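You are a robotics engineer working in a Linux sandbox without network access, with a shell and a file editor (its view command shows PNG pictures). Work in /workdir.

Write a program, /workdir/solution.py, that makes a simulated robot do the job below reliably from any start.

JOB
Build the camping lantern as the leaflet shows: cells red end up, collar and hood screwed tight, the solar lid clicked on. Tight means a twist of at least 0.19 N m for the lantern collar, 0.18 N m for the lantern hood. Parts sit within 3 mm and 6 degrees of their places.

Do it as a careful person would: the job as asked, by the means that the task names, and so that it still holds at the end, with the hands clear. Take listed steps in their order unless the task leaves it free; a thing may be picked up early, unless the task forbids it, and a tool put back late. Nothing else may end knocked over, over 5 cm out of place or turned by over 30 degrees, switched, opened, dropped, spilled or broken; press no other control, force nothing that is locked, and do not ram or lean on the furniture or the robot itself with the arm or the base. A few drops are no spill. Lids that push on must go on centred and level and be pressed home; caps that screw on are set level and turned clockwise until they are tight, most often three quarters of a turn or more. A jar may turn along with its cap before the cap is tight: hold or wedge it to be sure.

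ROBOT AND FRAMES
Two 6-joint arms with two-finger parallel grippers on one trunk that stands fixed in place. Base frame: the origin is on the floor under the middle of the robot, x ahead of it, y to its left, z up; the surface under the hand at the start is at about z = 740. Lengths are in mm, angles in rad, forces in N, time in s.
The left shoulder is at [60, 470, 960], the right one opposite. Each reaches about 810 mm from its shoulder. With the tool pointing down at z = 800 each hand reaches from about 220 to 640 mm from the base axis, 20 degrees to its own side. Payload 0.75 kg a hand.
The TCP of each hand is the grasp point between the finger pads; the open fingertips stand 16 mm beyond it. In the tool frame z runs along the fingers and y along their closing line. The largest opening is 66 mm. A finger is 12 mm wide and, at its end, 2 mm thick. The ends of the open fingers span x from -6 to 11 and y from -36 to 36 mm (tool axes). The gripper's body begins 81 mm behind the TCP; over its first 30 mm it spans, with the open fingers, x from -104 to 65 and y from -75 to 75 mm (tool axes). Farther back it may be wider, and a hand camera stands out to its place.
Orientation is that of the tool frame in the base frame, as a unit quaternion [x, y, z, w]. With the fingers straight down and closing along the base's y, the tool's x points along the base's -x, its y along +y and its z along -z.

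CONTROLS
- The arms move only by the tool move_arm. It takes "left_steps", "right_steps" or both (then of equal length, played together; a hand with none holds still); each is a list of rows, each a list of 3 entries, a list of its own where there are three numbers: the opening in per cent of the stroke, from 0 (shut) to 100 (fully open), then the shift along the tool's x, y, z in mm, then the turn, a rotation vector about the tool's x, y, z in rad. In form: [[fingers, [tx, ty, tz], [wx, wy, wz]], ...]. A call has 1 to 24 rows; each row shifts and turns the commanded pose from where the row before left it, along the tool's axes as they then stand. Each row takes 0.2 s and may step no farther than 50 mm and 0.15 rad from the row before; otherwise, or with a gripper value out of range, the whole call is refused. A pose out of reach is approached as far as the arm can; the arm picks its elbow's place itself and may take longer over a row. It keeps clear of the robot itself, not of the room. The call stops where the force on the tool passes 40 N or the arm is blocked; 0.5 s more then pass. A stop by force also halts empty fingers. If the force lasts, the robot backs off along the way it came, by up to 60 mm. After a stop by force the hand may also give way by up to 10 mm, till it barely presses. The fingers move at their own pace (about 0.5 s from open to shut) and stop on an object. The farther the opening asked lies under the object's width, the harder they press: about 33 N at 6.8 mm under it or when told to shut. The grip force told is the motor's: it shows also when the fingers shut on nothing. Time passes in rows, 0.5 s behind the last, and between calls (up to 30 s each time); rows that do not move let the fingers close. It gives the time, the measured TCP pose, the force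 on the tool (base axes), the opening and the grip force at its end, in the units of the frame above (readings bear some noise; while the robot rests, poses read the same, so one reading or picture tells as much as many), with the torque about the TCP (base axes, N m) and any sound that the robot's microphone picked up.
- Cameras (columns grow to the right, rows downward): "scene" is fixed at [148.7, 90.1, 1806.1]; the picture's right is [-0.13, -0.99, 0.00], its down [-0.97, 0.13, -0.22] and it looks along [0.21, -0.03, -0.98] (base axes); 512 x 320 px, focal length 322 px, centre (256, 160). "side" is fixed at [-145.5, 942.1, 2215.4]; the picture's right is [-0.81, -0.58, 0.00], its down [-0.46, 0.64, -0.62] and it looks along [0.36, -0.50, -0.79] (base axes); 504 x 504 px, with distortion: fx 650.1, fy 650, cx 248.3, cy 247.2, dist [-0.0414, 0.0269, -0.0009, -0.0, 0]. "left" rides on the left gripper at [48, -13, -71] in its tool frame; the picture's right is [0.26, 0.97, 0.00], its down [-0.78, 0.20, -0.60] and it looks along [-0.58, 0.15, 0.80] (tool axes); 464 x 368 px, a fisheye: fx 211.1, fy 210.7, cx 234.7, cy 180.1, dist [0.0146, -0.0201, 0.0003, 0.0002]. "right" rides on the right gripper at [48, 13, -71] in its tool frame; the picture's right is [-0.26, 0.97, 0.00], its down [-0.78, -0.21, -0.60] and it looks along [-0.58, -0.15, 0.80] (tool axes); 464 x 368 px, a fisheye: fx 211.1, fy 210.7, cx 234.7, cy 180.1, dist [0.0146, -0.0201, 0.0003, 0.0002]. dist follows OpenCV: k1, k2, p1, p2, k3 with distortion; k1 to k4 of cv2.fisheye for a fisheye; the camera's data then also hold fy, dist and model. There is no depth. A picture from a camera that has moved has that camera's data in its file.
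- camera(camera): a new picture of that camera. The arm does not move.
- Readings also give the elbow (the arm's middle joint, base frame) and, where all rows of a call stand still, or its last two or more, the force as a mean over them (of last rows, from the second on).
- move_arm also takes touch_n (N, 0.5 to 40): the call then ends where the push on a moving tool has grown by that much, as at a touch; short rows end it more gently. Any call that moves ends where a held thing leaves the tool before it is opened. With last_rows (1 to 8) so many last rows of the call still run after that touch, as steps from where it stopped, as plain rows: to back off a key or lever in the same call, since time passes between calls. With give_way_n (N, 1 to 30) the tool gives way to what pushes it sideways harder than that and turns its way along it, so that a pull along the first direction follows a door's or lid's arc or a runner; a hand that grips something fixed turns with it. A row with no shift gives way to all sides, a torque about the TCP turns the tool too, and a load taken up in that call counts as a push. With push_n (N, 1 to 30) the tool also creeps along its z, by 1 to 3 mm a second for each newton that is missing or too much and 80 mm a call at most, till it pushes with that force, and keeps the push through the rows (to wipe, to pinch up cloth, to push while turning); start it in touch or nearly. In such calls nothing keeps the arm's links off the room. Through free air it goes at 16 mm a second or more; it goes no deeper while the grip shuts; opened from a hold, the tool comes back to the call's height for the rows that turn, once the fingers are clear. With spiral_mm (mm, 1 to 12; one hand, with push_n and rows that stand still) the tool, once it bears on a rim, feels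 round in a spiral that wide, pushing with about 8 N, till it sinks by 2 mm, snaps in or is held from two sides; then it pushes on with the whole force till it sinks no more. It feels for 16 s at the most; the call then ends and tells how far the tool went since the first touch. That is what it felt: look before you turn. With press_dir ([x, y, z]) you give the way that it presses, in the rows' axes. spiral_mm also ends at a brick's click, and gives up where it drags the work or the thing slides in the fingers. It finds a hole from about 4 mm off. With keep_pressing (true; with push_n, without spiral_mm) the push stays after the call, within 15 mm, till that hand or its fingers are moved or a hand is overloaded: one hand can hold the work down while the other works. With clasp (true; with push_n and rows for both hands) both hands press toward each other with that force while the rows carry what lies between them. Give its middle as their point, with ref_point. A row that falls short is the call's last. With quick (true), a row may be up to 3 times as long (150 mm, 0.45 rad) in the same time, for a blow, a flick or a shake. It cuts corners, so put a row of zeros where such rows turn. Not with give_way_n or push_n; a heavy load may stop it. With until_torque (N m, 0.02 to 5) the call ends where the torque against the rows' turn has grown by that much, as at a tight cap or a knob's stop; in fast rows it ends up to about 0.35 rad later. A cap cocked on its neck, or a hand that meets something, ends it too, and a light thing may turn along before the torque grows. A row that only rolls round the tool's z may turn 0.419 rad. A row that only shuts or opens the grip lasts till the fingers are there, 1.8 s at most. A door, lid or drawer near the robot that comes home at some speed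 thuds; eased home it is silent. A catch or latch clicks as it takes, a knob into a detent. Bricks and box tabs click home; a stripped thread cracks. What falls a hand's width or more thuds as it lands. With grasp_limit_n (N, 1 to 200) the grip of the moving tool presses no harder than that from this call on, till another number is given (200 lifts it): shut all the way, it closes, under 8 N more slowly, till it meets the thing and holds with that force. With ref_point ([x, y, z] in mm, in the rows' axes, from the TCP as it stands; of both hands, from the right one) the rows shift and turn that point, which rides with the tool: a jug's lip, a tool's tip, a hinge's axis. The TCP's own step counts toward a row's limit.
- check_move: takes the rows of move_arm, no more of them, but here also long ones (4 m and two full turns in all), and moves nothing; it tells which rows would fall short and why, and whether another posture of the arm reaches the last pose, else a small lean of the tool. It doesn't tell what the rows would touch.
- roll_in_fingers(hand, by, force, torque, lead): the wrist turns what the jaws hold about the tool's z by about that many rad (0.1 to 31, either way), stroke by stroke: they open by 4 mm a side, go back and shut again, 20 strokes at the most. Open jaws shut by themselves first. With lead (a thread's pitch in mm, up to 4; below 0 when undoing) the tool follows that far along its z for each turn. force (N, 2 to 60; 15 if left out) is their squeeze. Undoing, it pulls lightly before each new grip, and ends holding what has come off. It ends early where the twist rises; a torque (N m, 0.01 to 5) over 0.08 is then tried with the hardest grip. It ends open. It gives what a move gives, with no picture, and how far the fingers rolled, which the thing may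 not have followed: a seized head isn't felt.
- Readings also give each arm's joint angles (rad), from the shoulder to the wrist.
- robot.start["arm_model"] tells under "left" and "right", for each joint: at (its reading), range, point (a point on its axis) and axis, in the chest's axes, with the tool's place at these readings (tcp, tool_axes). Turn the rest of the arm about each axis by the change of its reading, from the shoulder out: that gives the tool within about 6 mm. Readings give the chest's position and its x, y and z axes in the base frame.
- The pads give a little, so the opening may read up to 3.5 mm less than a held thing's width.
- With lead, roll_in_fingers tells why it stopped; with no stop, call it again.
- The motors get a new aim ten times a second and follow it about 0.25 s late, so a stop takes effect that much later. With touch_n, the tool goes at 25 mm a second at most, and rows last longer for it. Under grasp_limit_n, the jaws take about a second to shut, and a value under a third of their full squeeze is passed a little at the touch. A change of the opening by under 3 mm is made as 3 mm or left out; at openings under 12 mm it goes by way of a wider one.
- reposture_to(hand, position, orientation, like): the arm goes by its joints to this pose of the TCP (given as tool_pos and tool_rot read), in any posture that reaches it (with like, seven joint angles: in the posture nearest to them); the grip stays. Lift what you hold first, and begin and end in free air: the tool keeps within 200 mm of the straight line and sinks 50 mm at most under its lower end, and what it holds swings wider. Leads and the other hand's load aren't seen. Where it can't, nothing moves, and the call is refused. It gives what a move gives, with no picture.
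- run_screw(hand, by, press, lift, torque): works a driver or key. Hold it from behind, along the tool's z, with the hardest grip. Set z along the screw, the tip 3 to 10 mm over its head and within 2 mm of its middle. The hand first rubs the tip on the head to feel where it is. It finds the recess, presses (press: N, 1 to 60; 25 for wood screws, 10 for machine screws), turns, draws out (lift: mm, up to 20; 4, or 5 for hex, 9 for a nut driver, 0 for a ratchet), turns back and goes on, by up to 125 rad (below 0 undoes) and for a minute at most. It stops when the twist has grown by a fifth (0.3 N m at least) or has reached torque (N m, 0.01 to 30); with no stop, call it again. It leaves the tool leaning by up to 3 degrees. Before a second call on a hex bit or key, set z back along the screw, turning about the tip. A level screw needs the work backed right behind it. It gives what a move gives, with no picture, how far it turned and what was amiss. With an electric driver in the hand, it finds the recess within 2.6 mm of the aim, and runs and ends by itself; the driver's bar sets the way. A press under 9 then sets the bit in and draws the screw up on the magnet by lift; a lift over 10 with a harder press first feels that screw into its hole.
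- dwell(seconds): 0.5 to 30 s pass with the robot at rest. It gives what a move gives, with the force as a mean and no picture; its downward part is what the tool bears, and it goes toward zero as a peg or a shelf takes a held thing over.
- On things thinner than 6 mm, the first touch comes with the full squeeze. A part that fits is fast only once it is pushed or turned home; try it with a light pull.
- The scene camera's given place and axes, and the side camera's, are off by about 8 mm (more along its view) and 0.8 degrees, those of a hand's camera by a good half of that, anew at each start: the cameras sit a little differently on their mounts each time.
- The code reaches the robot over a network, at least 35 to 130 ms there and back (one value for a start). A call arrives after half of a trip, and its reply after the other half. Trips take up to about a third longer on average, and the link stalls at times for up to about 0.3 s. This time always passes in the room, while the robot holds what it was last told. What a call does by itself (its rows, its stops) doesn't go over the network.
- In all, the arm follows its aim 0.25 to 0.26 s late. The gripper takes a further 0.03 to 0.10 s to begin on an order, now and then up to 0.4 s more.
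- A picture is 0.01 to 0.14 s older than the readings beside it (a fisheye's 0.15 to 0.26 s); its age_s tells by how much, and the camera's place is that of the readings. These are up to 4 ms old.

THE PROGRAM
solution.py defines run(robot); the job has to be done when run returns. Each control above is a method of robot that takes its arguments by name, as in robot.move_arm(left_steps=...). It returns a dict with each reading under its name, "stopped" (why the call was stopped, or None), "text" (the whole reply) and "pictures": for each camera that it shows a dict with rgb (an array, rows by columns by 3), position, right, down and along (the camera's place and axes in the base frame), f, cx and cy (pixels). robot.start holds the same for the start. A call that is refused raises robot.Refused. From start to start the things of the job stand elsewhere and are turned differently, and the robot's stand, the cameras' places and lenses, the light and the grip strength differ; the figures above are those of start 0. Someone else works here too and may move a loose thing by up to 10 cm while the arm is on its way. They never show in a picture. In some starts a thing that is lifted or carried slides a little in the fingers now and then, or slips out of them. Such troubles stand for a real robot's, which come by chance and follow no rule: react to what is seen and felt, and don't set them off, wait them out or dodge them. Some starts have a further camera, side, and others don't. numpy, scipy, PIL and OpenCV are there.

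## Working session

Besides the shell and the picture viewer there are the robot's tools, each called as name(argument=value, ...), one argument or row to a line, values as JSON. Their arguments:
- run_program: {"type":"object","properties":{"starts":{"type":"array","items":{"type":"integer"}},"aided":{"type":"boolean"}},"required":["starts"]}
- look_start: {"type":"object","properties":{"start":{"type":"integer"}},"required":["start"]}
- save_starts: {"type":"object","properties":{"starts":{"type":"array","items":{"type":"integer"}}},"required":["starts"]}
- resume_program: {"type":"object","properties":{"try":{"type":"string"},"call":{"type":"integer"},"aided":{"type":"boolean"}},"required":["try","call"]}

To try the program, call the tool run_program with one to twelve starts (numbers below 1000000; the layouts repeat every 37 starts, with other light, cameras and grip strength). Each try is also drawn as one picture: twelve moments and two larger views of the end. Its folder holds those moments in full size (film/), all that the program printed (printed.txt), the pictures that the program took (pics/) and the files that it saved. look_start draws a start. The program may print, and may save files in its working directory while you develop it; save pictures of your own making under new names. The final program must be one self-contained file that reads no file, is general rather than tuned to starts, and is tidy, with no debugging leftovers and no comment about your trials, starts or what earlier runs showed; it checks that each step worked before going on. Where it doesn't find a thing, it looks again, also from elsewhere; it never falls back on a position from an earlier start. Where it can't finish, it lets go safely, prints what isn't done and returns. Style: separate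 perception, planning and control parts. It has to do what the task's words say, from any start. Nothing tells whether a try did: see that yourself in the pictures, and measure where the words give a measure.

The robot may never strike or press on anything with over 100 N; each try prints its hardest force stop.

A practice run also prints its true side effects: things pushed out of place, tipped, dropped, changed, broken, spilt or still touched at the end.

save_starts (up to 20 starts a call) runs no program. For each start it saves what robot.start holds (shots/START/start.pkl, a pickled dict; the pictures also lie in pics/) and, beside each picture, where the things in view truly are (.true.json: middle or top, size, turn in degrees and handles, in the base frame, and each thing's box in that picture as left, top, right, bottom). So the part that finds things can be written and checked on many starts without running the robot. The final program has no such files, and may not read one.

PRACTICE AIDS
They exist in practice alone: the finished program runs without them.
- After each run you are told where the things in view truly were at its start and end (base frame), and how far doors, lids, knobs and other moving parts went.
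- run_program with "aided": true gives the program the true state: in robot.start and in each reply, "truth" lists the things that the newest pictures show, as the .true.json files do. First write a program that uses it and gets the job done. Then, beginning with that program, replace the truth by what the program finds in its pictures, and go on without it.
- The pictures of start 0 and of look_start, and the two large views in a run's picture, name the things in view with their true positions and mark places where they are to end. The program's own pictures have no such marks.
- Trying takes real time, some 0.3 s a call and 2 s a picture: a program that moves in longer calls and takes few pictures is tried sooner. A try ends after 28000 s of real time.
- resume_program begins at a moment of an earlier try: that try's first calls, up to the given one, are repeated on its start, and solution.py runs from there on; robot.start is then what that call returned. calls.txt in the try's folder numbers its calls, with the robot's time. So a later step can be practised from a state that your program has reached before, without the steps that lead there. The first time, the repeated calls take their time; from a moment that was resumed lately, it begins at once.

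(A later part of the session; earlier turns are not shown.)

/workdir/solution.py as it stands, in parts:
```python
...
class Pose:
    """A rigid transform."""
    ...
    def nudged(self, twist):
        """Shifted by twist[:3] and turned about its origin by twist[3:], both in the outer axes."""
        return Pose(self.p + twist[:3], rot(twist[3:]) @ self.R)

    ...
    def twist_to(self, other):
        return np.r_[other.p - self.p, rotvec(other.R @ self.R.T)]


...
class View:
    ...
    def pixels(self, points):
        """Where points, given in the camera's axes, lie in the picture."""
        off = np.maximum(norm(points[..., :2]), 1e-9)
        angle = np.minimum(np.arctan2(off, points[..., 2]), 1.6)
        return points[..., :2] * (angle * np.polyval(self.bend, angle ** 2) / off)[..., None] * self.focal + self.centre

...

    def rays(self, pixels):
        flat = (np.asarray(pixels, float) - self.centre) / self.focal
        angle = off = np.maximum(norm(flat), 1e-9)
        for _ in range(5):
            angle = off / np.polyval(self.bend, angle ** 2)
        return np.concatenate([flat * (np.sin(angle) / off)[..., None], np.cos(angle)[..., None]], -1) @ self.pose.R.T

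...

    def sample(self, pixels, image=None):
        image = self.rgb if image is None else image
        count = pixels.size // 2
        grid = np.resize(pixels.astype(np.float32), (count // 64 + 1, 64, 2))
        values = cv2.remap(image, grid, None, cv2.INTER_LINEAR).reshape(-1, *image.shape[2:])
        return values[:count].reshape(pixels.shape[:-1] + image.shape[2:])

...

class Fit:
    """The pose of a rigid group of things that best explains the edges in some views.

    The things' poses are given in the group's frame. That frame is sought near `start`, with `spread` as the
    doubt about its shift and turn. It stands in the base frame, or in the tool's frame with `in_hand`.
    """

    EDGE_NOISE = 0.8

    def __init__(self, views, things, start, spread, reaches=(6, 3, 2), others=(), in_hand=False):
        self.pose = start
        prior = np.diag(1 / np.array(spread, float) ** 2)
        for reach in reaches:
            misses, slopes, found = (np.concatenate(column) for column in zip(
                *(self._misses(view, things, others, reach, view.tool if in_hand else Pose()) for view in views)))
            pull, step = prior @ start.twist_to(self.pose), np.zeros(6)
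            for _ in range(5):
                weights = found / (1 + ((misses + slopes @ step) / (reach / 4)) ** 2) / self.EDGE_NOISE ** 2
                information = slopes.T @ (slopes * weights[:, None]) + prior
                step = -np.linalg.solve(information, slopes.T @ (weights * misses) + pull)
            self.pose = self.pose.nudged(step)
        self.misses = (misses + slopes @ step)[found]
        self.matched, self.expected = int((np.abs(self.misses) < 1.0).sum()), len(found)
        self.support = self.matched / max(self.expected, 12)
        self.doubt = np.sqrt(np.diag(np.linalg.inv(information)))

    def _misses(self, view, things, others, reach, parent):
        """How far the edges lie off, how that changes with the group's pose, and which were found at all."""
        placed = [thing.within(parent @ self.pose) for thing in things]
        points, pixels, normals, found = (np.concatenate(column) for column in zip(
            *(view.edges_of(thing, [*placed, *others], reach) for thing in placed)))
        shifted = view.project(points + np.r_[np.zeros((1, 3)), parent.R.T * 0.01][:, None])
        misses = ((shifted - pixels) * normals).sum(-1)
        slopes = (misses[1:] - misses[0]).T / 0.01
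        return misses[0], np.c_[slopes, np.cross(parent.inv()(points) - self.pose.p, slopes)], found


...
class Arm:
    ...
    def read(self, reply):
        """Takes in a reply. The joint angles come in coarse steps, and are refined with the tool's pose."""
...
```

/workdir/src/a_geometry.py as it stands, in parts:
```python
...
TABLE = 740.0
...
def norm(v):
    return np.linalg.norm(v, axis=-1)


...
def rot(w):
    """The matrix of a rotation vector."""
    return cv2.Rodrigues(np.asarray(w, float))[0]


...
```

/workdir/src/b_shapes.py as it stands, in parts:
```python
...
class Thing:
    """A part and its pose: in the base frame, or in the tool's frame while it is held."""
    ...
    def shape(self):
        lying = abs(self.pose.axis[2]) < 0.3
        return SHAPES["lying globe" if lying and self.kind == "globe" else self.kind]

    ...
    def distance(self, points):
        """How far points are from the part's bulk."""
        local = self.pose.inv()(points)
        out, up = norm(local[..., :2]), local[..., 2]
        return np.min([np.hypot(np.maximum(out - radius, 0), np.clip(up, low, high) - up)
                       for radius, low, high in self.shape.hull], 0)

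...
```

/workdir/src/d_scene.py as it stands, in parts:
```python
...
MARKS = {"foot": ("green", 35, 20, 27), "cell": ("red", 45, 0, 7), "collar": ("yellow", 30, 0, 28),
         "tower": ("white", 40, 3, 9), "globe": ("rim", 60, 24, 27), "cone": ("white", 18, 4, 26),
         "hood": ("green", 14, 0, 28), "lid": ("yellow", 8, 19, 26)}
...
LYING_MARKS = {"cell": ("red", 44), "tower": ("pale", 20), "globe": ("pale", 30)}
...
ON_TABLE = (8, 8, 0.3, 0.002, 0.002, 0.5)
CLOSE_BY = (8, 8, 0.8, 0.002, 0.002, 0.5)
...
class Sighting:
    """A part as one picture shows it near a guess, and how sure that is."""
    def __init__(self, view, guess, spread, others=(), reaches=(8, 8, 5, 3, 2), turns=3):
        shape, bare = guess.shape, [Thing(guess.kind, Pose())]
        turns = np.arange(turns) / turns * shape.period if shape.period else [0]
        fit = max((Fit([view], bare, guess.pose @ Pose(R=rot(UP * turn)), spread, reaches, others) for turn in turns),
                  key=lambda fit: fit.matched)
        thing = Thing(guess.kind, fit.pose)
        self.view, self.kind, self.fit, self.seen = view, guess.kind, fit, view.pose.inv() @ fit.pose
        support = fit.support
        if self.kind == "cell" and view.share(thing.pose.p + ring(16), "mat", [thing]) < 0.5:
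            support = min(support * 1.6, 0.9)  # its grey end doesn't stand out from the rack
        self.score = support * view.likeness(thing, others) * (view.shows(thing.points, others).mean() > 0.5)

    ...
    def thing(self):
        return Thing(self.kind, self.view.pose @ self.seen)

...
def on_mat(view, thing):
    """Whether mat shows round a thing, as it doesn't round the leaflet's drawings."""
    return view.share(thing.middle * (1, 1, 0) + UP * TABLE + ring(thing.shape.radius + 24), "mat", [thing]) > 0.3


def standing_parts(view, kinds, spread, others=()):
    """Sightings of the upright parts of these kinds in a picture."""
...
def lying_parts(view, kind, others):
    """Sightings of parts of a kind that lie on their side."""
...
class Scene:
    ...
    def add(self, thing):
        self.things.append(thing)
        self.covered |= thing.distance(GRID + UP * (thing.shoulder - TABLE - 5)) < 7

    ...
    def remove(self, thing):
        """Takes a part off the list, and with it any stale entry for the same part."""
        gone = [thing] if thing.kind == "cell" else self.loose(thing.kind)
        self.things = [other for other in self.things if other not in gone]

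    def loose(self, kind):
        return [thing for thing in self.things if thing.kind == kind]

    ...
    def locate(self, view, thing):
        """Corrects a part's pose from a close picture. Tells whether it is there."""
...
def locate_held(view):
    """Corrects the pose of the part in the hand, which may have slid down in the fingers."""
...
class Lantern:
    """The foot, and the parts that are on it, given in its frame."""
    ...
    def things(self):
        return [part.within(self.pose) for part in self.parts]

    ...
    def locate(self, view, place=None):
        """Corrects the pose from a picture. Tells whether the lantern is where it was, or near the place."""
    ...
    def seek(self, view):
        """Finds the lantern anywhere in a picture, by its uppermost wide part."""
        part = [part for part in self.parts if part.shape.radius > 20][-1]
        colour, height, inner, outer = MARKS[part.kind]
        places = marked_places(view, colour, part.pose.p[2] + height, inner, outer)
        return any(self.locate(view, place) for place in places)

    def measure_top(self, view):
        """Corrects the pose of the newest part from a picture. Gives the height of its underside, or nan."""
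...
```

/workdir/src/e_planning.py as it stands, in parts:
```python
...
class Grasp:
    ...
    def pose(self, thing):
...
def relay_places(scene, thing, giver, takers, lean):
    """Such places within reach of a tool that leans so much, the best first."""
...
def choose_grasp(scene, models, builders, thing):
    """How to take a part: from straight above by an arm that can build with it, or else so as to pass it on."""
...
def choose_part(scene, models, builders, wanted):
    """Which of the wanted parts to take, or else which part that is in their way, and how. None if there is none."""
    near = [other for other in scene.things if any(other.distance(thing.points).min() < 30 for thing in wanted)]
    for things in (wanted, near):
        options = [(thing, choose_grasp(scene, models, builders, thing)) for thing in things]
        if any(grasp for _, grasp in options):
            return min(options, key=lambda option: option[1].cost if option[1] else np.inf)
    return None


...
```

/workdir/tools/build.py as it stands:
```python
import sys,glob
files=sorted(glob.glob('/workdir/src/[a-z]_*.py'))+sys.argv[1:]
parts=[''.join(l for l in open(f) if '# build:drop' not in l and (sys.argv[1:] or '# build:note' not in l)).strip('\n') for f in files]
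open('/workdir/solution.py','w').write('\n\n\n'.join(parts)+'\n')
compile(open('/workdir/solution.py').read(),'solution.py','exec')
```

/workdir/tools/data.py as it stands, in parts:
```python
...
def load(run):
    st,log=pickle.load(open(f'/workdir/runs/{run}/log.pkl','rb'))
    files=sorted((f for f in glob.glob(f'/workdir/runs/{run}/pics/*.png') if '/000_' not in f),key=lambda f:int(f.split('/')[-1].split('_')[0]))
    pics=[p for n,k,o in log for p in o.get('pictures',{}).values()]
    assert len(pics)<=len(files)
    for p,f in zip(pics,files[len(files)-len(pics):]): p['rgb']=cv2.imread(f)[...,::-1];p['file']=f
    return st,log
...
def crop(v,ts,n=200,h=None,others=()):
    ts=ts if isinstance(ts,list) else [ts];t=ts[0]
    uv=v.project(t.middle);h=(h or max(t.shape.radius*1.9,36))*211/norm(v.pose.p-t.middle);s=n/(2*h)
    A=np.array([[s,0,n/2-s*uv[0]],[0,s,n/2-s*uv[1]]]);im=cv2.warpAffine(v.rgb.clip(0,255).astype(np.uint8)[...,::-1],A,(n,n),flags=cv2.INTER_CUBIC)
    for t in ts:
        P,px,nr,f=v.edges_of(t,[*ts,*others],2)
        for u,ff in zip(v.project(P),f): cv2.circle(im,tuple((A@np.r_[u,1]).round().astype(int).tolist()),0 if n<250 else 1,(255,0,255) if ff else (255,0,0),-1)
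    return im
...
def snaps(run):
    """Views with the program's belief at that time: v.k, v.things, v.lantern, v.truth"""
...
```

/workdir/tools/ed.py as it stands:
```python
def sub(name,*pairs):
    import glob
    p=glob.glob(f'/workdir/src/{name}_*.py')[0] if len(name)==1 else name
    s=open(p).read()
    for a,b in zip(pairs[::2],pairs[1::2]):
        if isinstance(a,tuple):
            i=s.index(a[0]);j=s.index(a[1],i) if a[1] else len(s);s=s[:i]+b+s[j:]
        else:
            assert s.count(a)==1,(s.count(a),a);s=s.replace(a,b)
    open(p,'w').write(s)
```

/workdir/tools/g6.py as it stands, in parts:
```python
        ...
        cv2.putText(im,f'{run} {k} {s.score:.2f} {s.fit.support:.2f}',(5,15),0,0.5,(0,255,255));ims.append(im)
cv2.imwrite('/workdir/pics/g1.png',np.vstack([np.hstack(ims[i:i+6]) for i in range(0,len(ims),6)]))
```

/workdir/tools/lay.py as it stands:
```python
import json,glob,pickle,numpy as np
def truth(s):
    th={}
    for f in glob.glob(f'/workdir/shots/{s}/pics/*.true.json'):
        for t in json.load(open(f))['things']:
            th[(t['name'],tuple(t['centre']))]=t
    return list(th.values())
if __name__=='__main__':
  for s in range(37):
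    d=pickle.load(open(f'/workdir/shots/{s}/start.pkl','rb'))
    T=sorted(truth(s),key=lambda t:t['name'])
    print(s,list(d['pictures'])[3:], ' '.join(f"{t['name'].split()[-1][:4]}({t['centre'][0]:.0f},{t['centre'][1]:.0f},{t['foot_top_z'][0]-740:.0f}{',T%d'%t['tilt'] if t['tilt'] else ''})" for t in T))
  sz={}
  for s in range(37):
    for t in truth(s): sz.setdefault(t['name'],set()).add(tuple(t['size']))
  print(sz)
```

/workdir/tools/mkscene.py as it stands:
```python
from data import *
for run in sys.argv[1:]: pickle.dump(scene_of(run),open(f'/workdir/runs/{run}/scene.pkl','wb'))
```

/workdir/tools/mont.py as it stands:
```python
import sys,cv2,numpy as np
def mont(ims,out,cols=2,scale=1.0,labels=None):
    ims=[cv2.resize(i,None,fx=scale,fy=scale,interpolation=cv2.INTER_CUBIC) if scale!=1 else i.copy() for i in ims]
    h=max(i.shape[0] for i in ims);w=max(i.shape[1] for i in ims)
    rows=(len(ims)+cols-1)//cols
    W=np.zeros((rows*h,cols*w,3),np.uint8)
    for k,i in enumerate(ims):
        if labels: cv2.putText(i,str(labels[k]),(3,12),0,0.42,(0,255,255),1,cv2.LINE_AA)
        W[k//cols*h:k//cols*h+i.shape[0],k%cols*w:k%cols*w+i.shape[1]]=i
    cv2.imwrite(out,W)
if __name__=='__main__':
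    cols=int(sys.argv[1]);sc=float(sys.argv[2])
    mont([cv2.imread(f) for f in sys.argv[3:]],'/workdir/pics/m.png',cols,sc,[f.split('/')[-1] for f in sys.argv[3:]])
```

```bash
cd /workdir && grep -h -B3 "isn't where" runs/017_start208/notes.txt runs/017_start219/notes.txt | grep -v " go "| cut -c1-200; grep -h "INJECT\|TAKE\|SET\|FOUND\|FORGET\|locate\|inhand\|gap" runs/017_start194/notes.txt | cut -c1-150 | awk '$1>330 && $1<480'; cd tools; cat > g7.py <<'EOF'
from data import *
ims=[]
for run,kind,ks in eval(sys.argv[1]):
    V=snaps(run)
    for k in ks:
        v=min(V,key=lambda v:abs(v.k-k))
        t=min((t for t in v.things if t.kind==kind),key=lambda t:norm(t.middle-v.tool.p));o=[x for x in v.things if x is not t]
        s=Sighting(v,t,CLOSE_BY,o,reaches=(14,8,4,2));im=crop(v,s.thing,300,others=o)
        cv2.putText(im,f'{run[9:]} {k} {s.score:.2f} {s.fit.support:.2f}',(5,15),0,0.5,(0,255,255));ims.append(im)
while len(ims)%min(len(ims),6): ims.append(0*ims[0])
cv2.imwrite('/workdir/pics/g1.png',np.vstack([np.hstack(ims[i:i+6]) for i in range(0,len(ims),6)]))
EOF
```

```text
112 FORGET foot [419.28  65.48 739.84]
112 locate foot 0.01 0.02 [  5.22 -11.23   0.1 ]
112 FORGET foot [419.28  65.48 739.84]
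112 SETBACK the foot isn't where it was
--
293 locate globe 0.02 0.03 [-5.92  9.38  0.01]
293 FORGET globe [576.55 211.51 740.  ]
293 SETBACK the globe isn't where it was
--
293 FORGET tower [ 531.81 -188.13  750.46]
293 locate tower 0.0 0.0 [0. 0. 0.]
293 FORGET tower [ 531.81 -188.13  750.46]
293 SETBACK the tower isn't where it was
--
390 locate tower 0.16 0.18 [-4.21 -3.4  -0.15]
390 FORGET tower [ 526.51 -176.8   740.  ]
390 SETBACK the tower isn't where it was
334 INJECT tower 0 [496.96 -93.39 839.01]
334 SETBACK injected
350 FOUND {'tower'} 4 cone[ 444. -178.  740.] cell[463. -44. 741.] collar[390. -81. 740.] lid[ 382. -298.  740.] cell[395. -17. 741.] hood[ 541. -216.
350 TAKE tower right [ 511.43 -117.18  750.47] [-0.36  0.93  0.  ] 110.82 4.0 24.63
353 locate tower 0.86 0.95 [ 0.23  1.84 -0.58]
367 gap tower 20.0 [-0.33  0.29 -0.47]
370 inhand 0.71 55 [ 0.12  0.07  0.02 -0.16  0.46  0.15] [-18.64   0.1   10.33]
370 SET tower [ 493.01 -111.77  748.92] [0.15 0.99 0.01] [-0.   -0.07 -1.  ]
375 inhand 0.75 53 [ 0.17 -0.18  0.98  0.15 -0.01  0.17] [-18.47  -0.08  11.31]
384 TAKE tower right [ 493.46 -112.15  748.92] [0.15 0.99 0.01] 261.4 -38.0 16.11
388 locate tower 0.91 1.0 [1.85 1.13 0.21]
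397 gap tower 20.0 [-0.14 -0.13 -0.27]
400 inhand 0.84 45 [ 0.01  0.16 -0.3  -0.09  0.19  0.22] [23.54  0.13 28.12]
400 SET tower [496. -92. 740.] [-0. -0.  1.] [-0.28  0.74 -0.61]
405 inhand 0.59 32 [-0.04 -0.1  -0.2  -0.06 -0.08 -2.17] [23.5   0.03 27.91]
414 TAKE tower right [497.29 -91.88 740.  ] [-0. -0.  1.] 128.74 0.0 1.32
417 locate tower 0.79 0.89 [0.91 0.57 0.1 ]
431 gap tower 17.2 [-0.26  1.77  0.83]
434 inhand 0.59 39 [ 1.2  -0.06  1.71  0.09 -4.99  4.33] [ 2.86  0.1  35.55]
434 SET tower [496. -92. 740.] [-0.  0.  1.] [ 0.02 -0.09 -1.  ]
437 inhand 0.6 40 [-0.42 -0.18  0.1  -0.03 -0.65  3.09] [ 2.45 -0.08 35.65]
446 TAKE tower right [496.12 -93.27 740.  ] [-0.  0.  1.] 344.61 0.0 0.82
450 locate tower 0.62 0.92 [ 0.87 -5.42  0.26]
461 gap tower 17.2 [ 0.78 -0.62  0.65]
464 inhand 0.89 38 [-0.74 -0.05 -1.03  0.08  0.15 -4.48] [ 2.11 -0.11 32.61]
464 SET tower [496. -92. 740.] [-0.  0.  1.] [ 0.01  0.   -1.  ]
467 inhand 0.89 37 [ 0.02  0.   -0.07  0.02 -0.03 -1.18] [ 2.13 -0.11 32.54]
476 TAKE cell right [395.05 -17.26 740.78] [0. 0. 1.] 308.5 0.0 1.0
```

View /workdir/runs/017_start194/film.png

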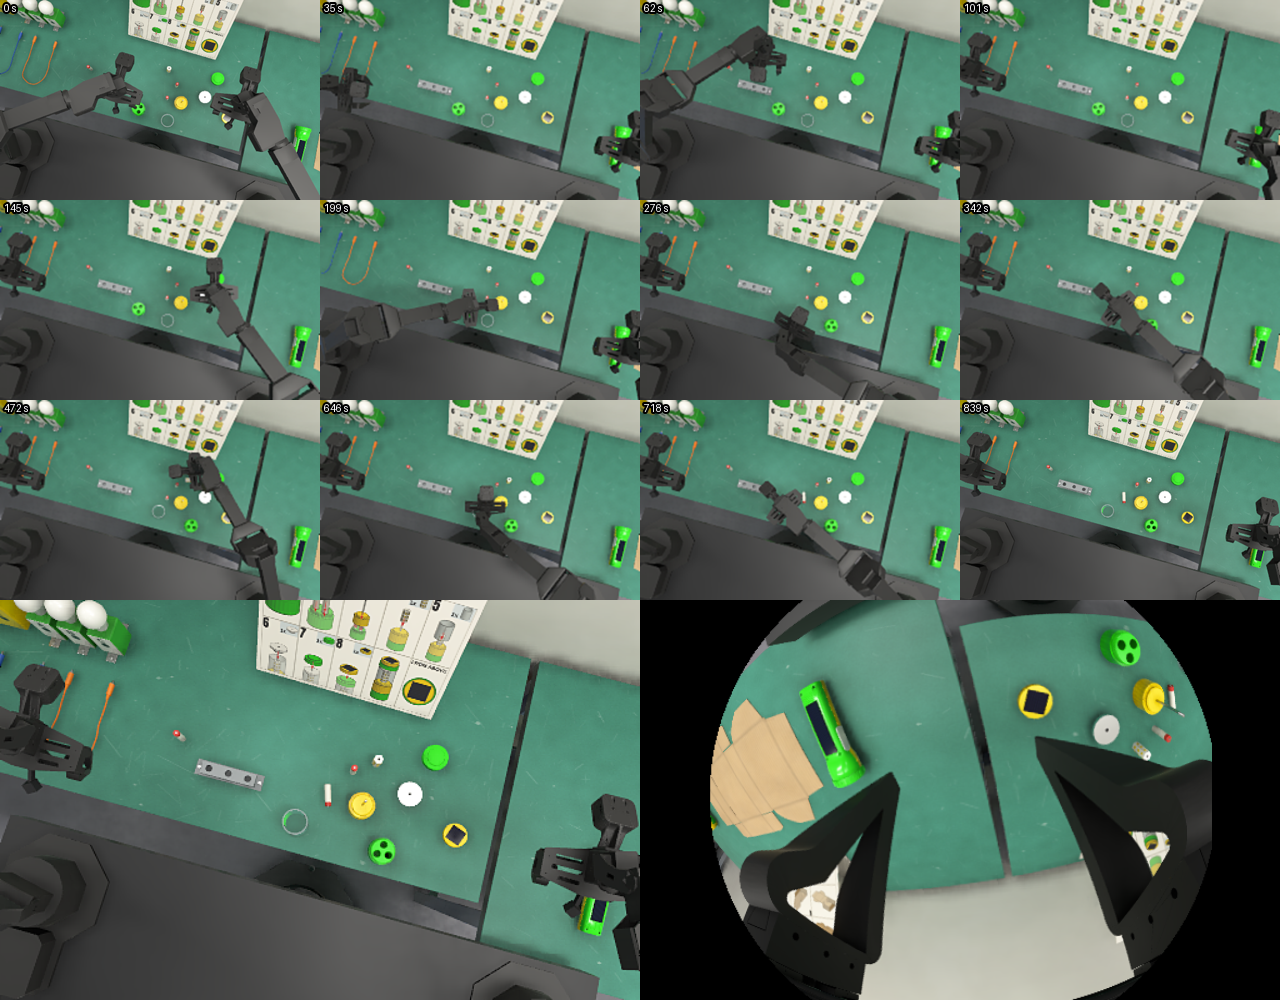

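```bash
cd /workdir/tools && python3 events.py 017 | cut -c1-120; python3 mkscene.py 017_start194 >/dev/null; cat > /tmp/t2.py <<'EOF'
from data import *
sc,M=pickle.load(open('/workdir/runs/017_start194/scene.pkl','rb'))
v=[v for v in snaps('017_start194') if v.k>=556][0]
sc.things=[];[sc.add(t) for t in v.things];sc.lantern=v.lantern
c=[t for t in sc.things if not t.upright][0]
print(choose_grasp(sc,M,M,c))
ch=choose_part(sc,M,M,[c]);print(ch and ch[0].kind)
if ch:
    t,g=ch;sc.remove(t);print(relay_places(sc,t,g.model,M,0)[0],t.pose.p)
else: sc.remove(sc.loose('collar')[0])
print(choose_grasp(sc,M,M,c))
EOF
PYTHONPATH=.:$PYTHONPATH python3 /tmp/t2.py
cat > /tmp/e3.py <<'EOF'
from ed import sub
sub('e','''    near = [other for other in scene.things if any(other.distance(thing.points).min() < 30 for thing in wanted)]
''','''    near = [other for other in scene.things
            if any(other.distance(thing.points).min() < max(0.6 * other.shape.height, 30) for thing in wanted)]
''')
EOF
PYTHONPATH=. python3 /tmp/e3.py;PYTHONPATH=.:$PYTHONPATH python3 /tmp/t2.py
```

```text
017_start185
   155 t=229 SLID globe [ 14. -11.   6.] z791 tilt 45 gap 53
   189 t=279 SLID globe [1. 3. 4.] z788 tilt 164 gap 52
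   293 t=417 SLID tower [-13.   7.   5.] z783 tilt 164 gap 20
017_start188
   193 t=259 SLID globe [-7. -1. -5.] z791 tilt 46 gap 52
   227 t=305 SLID globe [-10.   3.  -9.] z787 tilt 0 gap 53
   344 t=447 SLID tower [-15.   2.  -5.] z771 tilt 160 gap 20
   555 t=690 SLID globe [-5. -0. -8.] z792 tilt 46 gap 53
   589 t=737 SLID globe [-6.  4. -7.] z786 tilt 6 gap 53
017_start194
   194 t=266 SLID globe [9. 2. 4.] z801 tilt 46 gap 53
   232 t=319 SLID globe [-4.  3. -5.] z797 tilt 0 gap 52
   329 t=432 SLID tower [-0. -6. -4.] z782 tilt 43 gap 17
   381 t=503 SLID tower [0. 1. 4.] z751 tilt 90 gap 17
017_start208
   110 t=173 MOVED foot 56 (hand 456)
   588 t=745 SLID globe [-6. -1. -5.] z788 tilt 134 gap 52
017_start217
   521 t=700 SLID cell [-1.  3.  5.] z771 tilt 27 gap 12
017_start219
   157 t=212 SLID globe [ 3. -2. -4.] z836 tilt 46 gap 53
   189 t=257 SLID globe [ 0. -1. -4.] z790 tilt 1 gap 52
   291 t=390 MOVED tower 9 (hand 320)
   375 t=492 SLID tower [-7. 12.  5.] z798 tilt 133 gap 18
   447 t=580 SLID tower [-5. -3. -7.] z848 tilt 1 gap 20
   613 t=777 SLID cell [-2.  5. -5.] z769 tilt 1 gap 13
None
None
<e_planning.Grasp object at 0x7f088f173690>
None
collar
[ 476. -288.  740.] [390.45 -81.48 740.02]
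<e_planning.Grasp object at 0x7f16c7263460>
```

```bash
cd /workdir/tools && grep -n "rays(\|on_level(\|\.doubt\|\.misses" ../src/*.py ../dev/*.py | cut -c1-140; cat > /tmp/e4.py <<'EOF'
from ed import sub
sub('c',('''    def rays(self''','''    def sample(self'''),'',
('''class Fit:''','''    def _misses('''),'''class Fit:
    """The pose of a rigid group of things that best explains the edges in a view.

    The things' poses are given in the group's frame. That frame is sought near `start`, with `spread` as the
    doubt about its shift and turn. It stands in the base frame, or in the tool's frame with `in_hand`.
    Edges are sought within ever shorter reaches, in pixels. The support is the share of them that were matched.
    """

    EDGE_NOISE = 0.8

    def __init__(self, view, things, start, spread, reaches, others=(), in_hand=False):
        self.pose = start
        prior = np.diag(1 / np.array(spread, float) ** 2)
        for reach in reaches:
            misses, slopes, found = self._misses(view, things, others, reach, view.tool if in_hand else Pose())
            pull, step = prior @ start.twist_to(self.pose), np.zeros(6)
            for _ in range(5):
                weights = found / (1 + ((misses + slopes @ step) / (reach / 4)) ** 2) / self.EDGE_NOISE ** 2
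                step = -np.linalg.solve(slopes.T @ (slopes * weights[:, None]) + prior,
                                        slopes.T @ (weights * misses) + pull)
            self.pose = self.pose.nudged(step)
        self.matched = int((found & (np.abs(misses + slopes @ step) < 1.0)).sum())
        self.support = self.matched / max(len(found), 12)
        self.expected = len(found)  # build:note

''')
s=open('/workdir/src/d_scene.py').read().replace('Fit([view], ','Fit(view, ');open('/workdir/src/d_scene.py','w').write(s)
EOF
PYTHONPATH=. python3 /tmp/e4.py; cd ..; python3 tools/build.py; awk 'length>120{print FILENAME": "FNR": "length}' solution.py; python3 -m pyflakes solution.py 2>&1 | head; python3 -m pycodestyle --max-line-length=120 solution.py 2>&1 | head; grep -l Traceback runs/01*/printed.txt; wc solution.py
python3 - <<'EOF'
import re,ast
s=open('/workdir/solution.py').read()
t=ast.parse(s)
names=set()
for n in ast.walk(t):
    if isinstance(n,(ast.FunctionDef,ast.ClassDef)): names.add(n.name)
    if isinstance(n,ast.Attribute) and isinstance(n.ctx,ast.Store): names.add(n.attr)
    if isinstance(n,ast.Name) and isinstance(n.ctx,ast.Store): names.add(n.id)
print([n for n in names if len(re.findall(r'\b'+n+r'\b',s))<2])
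EOF
```

```text
../src/b_shapes.py:84:        return (points, np.stack(np.broadcast_arrays(*normals), 1), np.stack(np.broadcast_arrays(*inward), 1),
../src/c_vision.py:46:    def rays(self, pixels):
../src/c_vision.py:53:    def on_level(self, pixels, z):
../src/c_vision.py:55:        rays = self.rays(pixels)
../src/c_vision.py:175:        self.misses = (misses + slopes @ step)[found]
../src/c_vision.py:176:        self.matched, self.expected = int((np.abs(self.misses) < 1.0).sum()), len(found)
../src/c_vision.py:178:        self.doubt = np.sqrt(np.diag(np.linalg.inv(information)))
python3.13: No module named pyflakes
python3.13: No module named pycodestyle
runs/010_start13/printed.txt
runs/010_start35/printed.txt
 1833 10707 88816 solution.py
['run', '__call__', '__matmul__']
```

```bash
cd /workdir/tools && cat > fuzz.py <<'EOF'
from data import *
import traceback,warnings,collections
from multiprocessing import Pool
def one(run):
    rng=np.random.default_rng(1);V=snaps(run);bad=collections.Counter();t0=time.time();n=0
    warnings.simplefilter('error')
    while time.time()-t0<100:
        v=V[rng.integers(len(V))];n+=1
        rgb=v.rgb
        if rng.random()<0.15: v.rgb=rgb*0+rng.choice([0,255.])
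        kind=rng.choice(list(MARKS));p=v.tool.p+rng.normal(0,1,3)*rng.choice([3,30,200,600]);p[2]=TABLE+rng.choice([0,0,100])
        R=rot(rng.normal(0,1,3)*rng.choice([0,0.02,1.5]));th=Thing(kind,Pose(p,R));held=v.held
        try:
            m=rng.integers(7)
            if m<2:
                s=Sighting(v,th,CLOSE_BY,v.things);s.place,s.sharpness;on_mat(v,th)
                assert np.isfinite(s.score) and np.isfinite(s.thing.pose.p).all()
            elif m==2 and v.lantern:
                L=Lantern(Pose(p));L.parts=[Thing(t.kind,t.pose) for t in v.lantern.parts];L.locate(v);L.measure_top(v)
                if rng.random()<0.2: L.seek(v)
            elif m==3:
                v.held=Thing(kind,Pose(rng.normal(0,15,3)+(0,0,30),R@np.diag([1.,-1,-1])));locate_held(v)
            elif m==4: standing_parts(v,[kind],ON_TABLE,v.things[::2])
            elif m==5 and kind in LYING_MARKS: lying_parts(v,kind,v.things[::2])
        except Exception: bad[traceback.format_exc()[-420:]]+=1
        v.rgb=rgb;v.held=held
    return n,bad
with Pool(2) as P:
    for n,b in P.imap(one,['014_start149','014_start163']):
        print(n)
        for k,c in b.items(): print(c,k)
EOF
python3 fuzz.py
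```

```text
2541
2781
```

```bash
cd /workdir && python3 tools/build.py dev/rec.py
```

```text
(no output)
```

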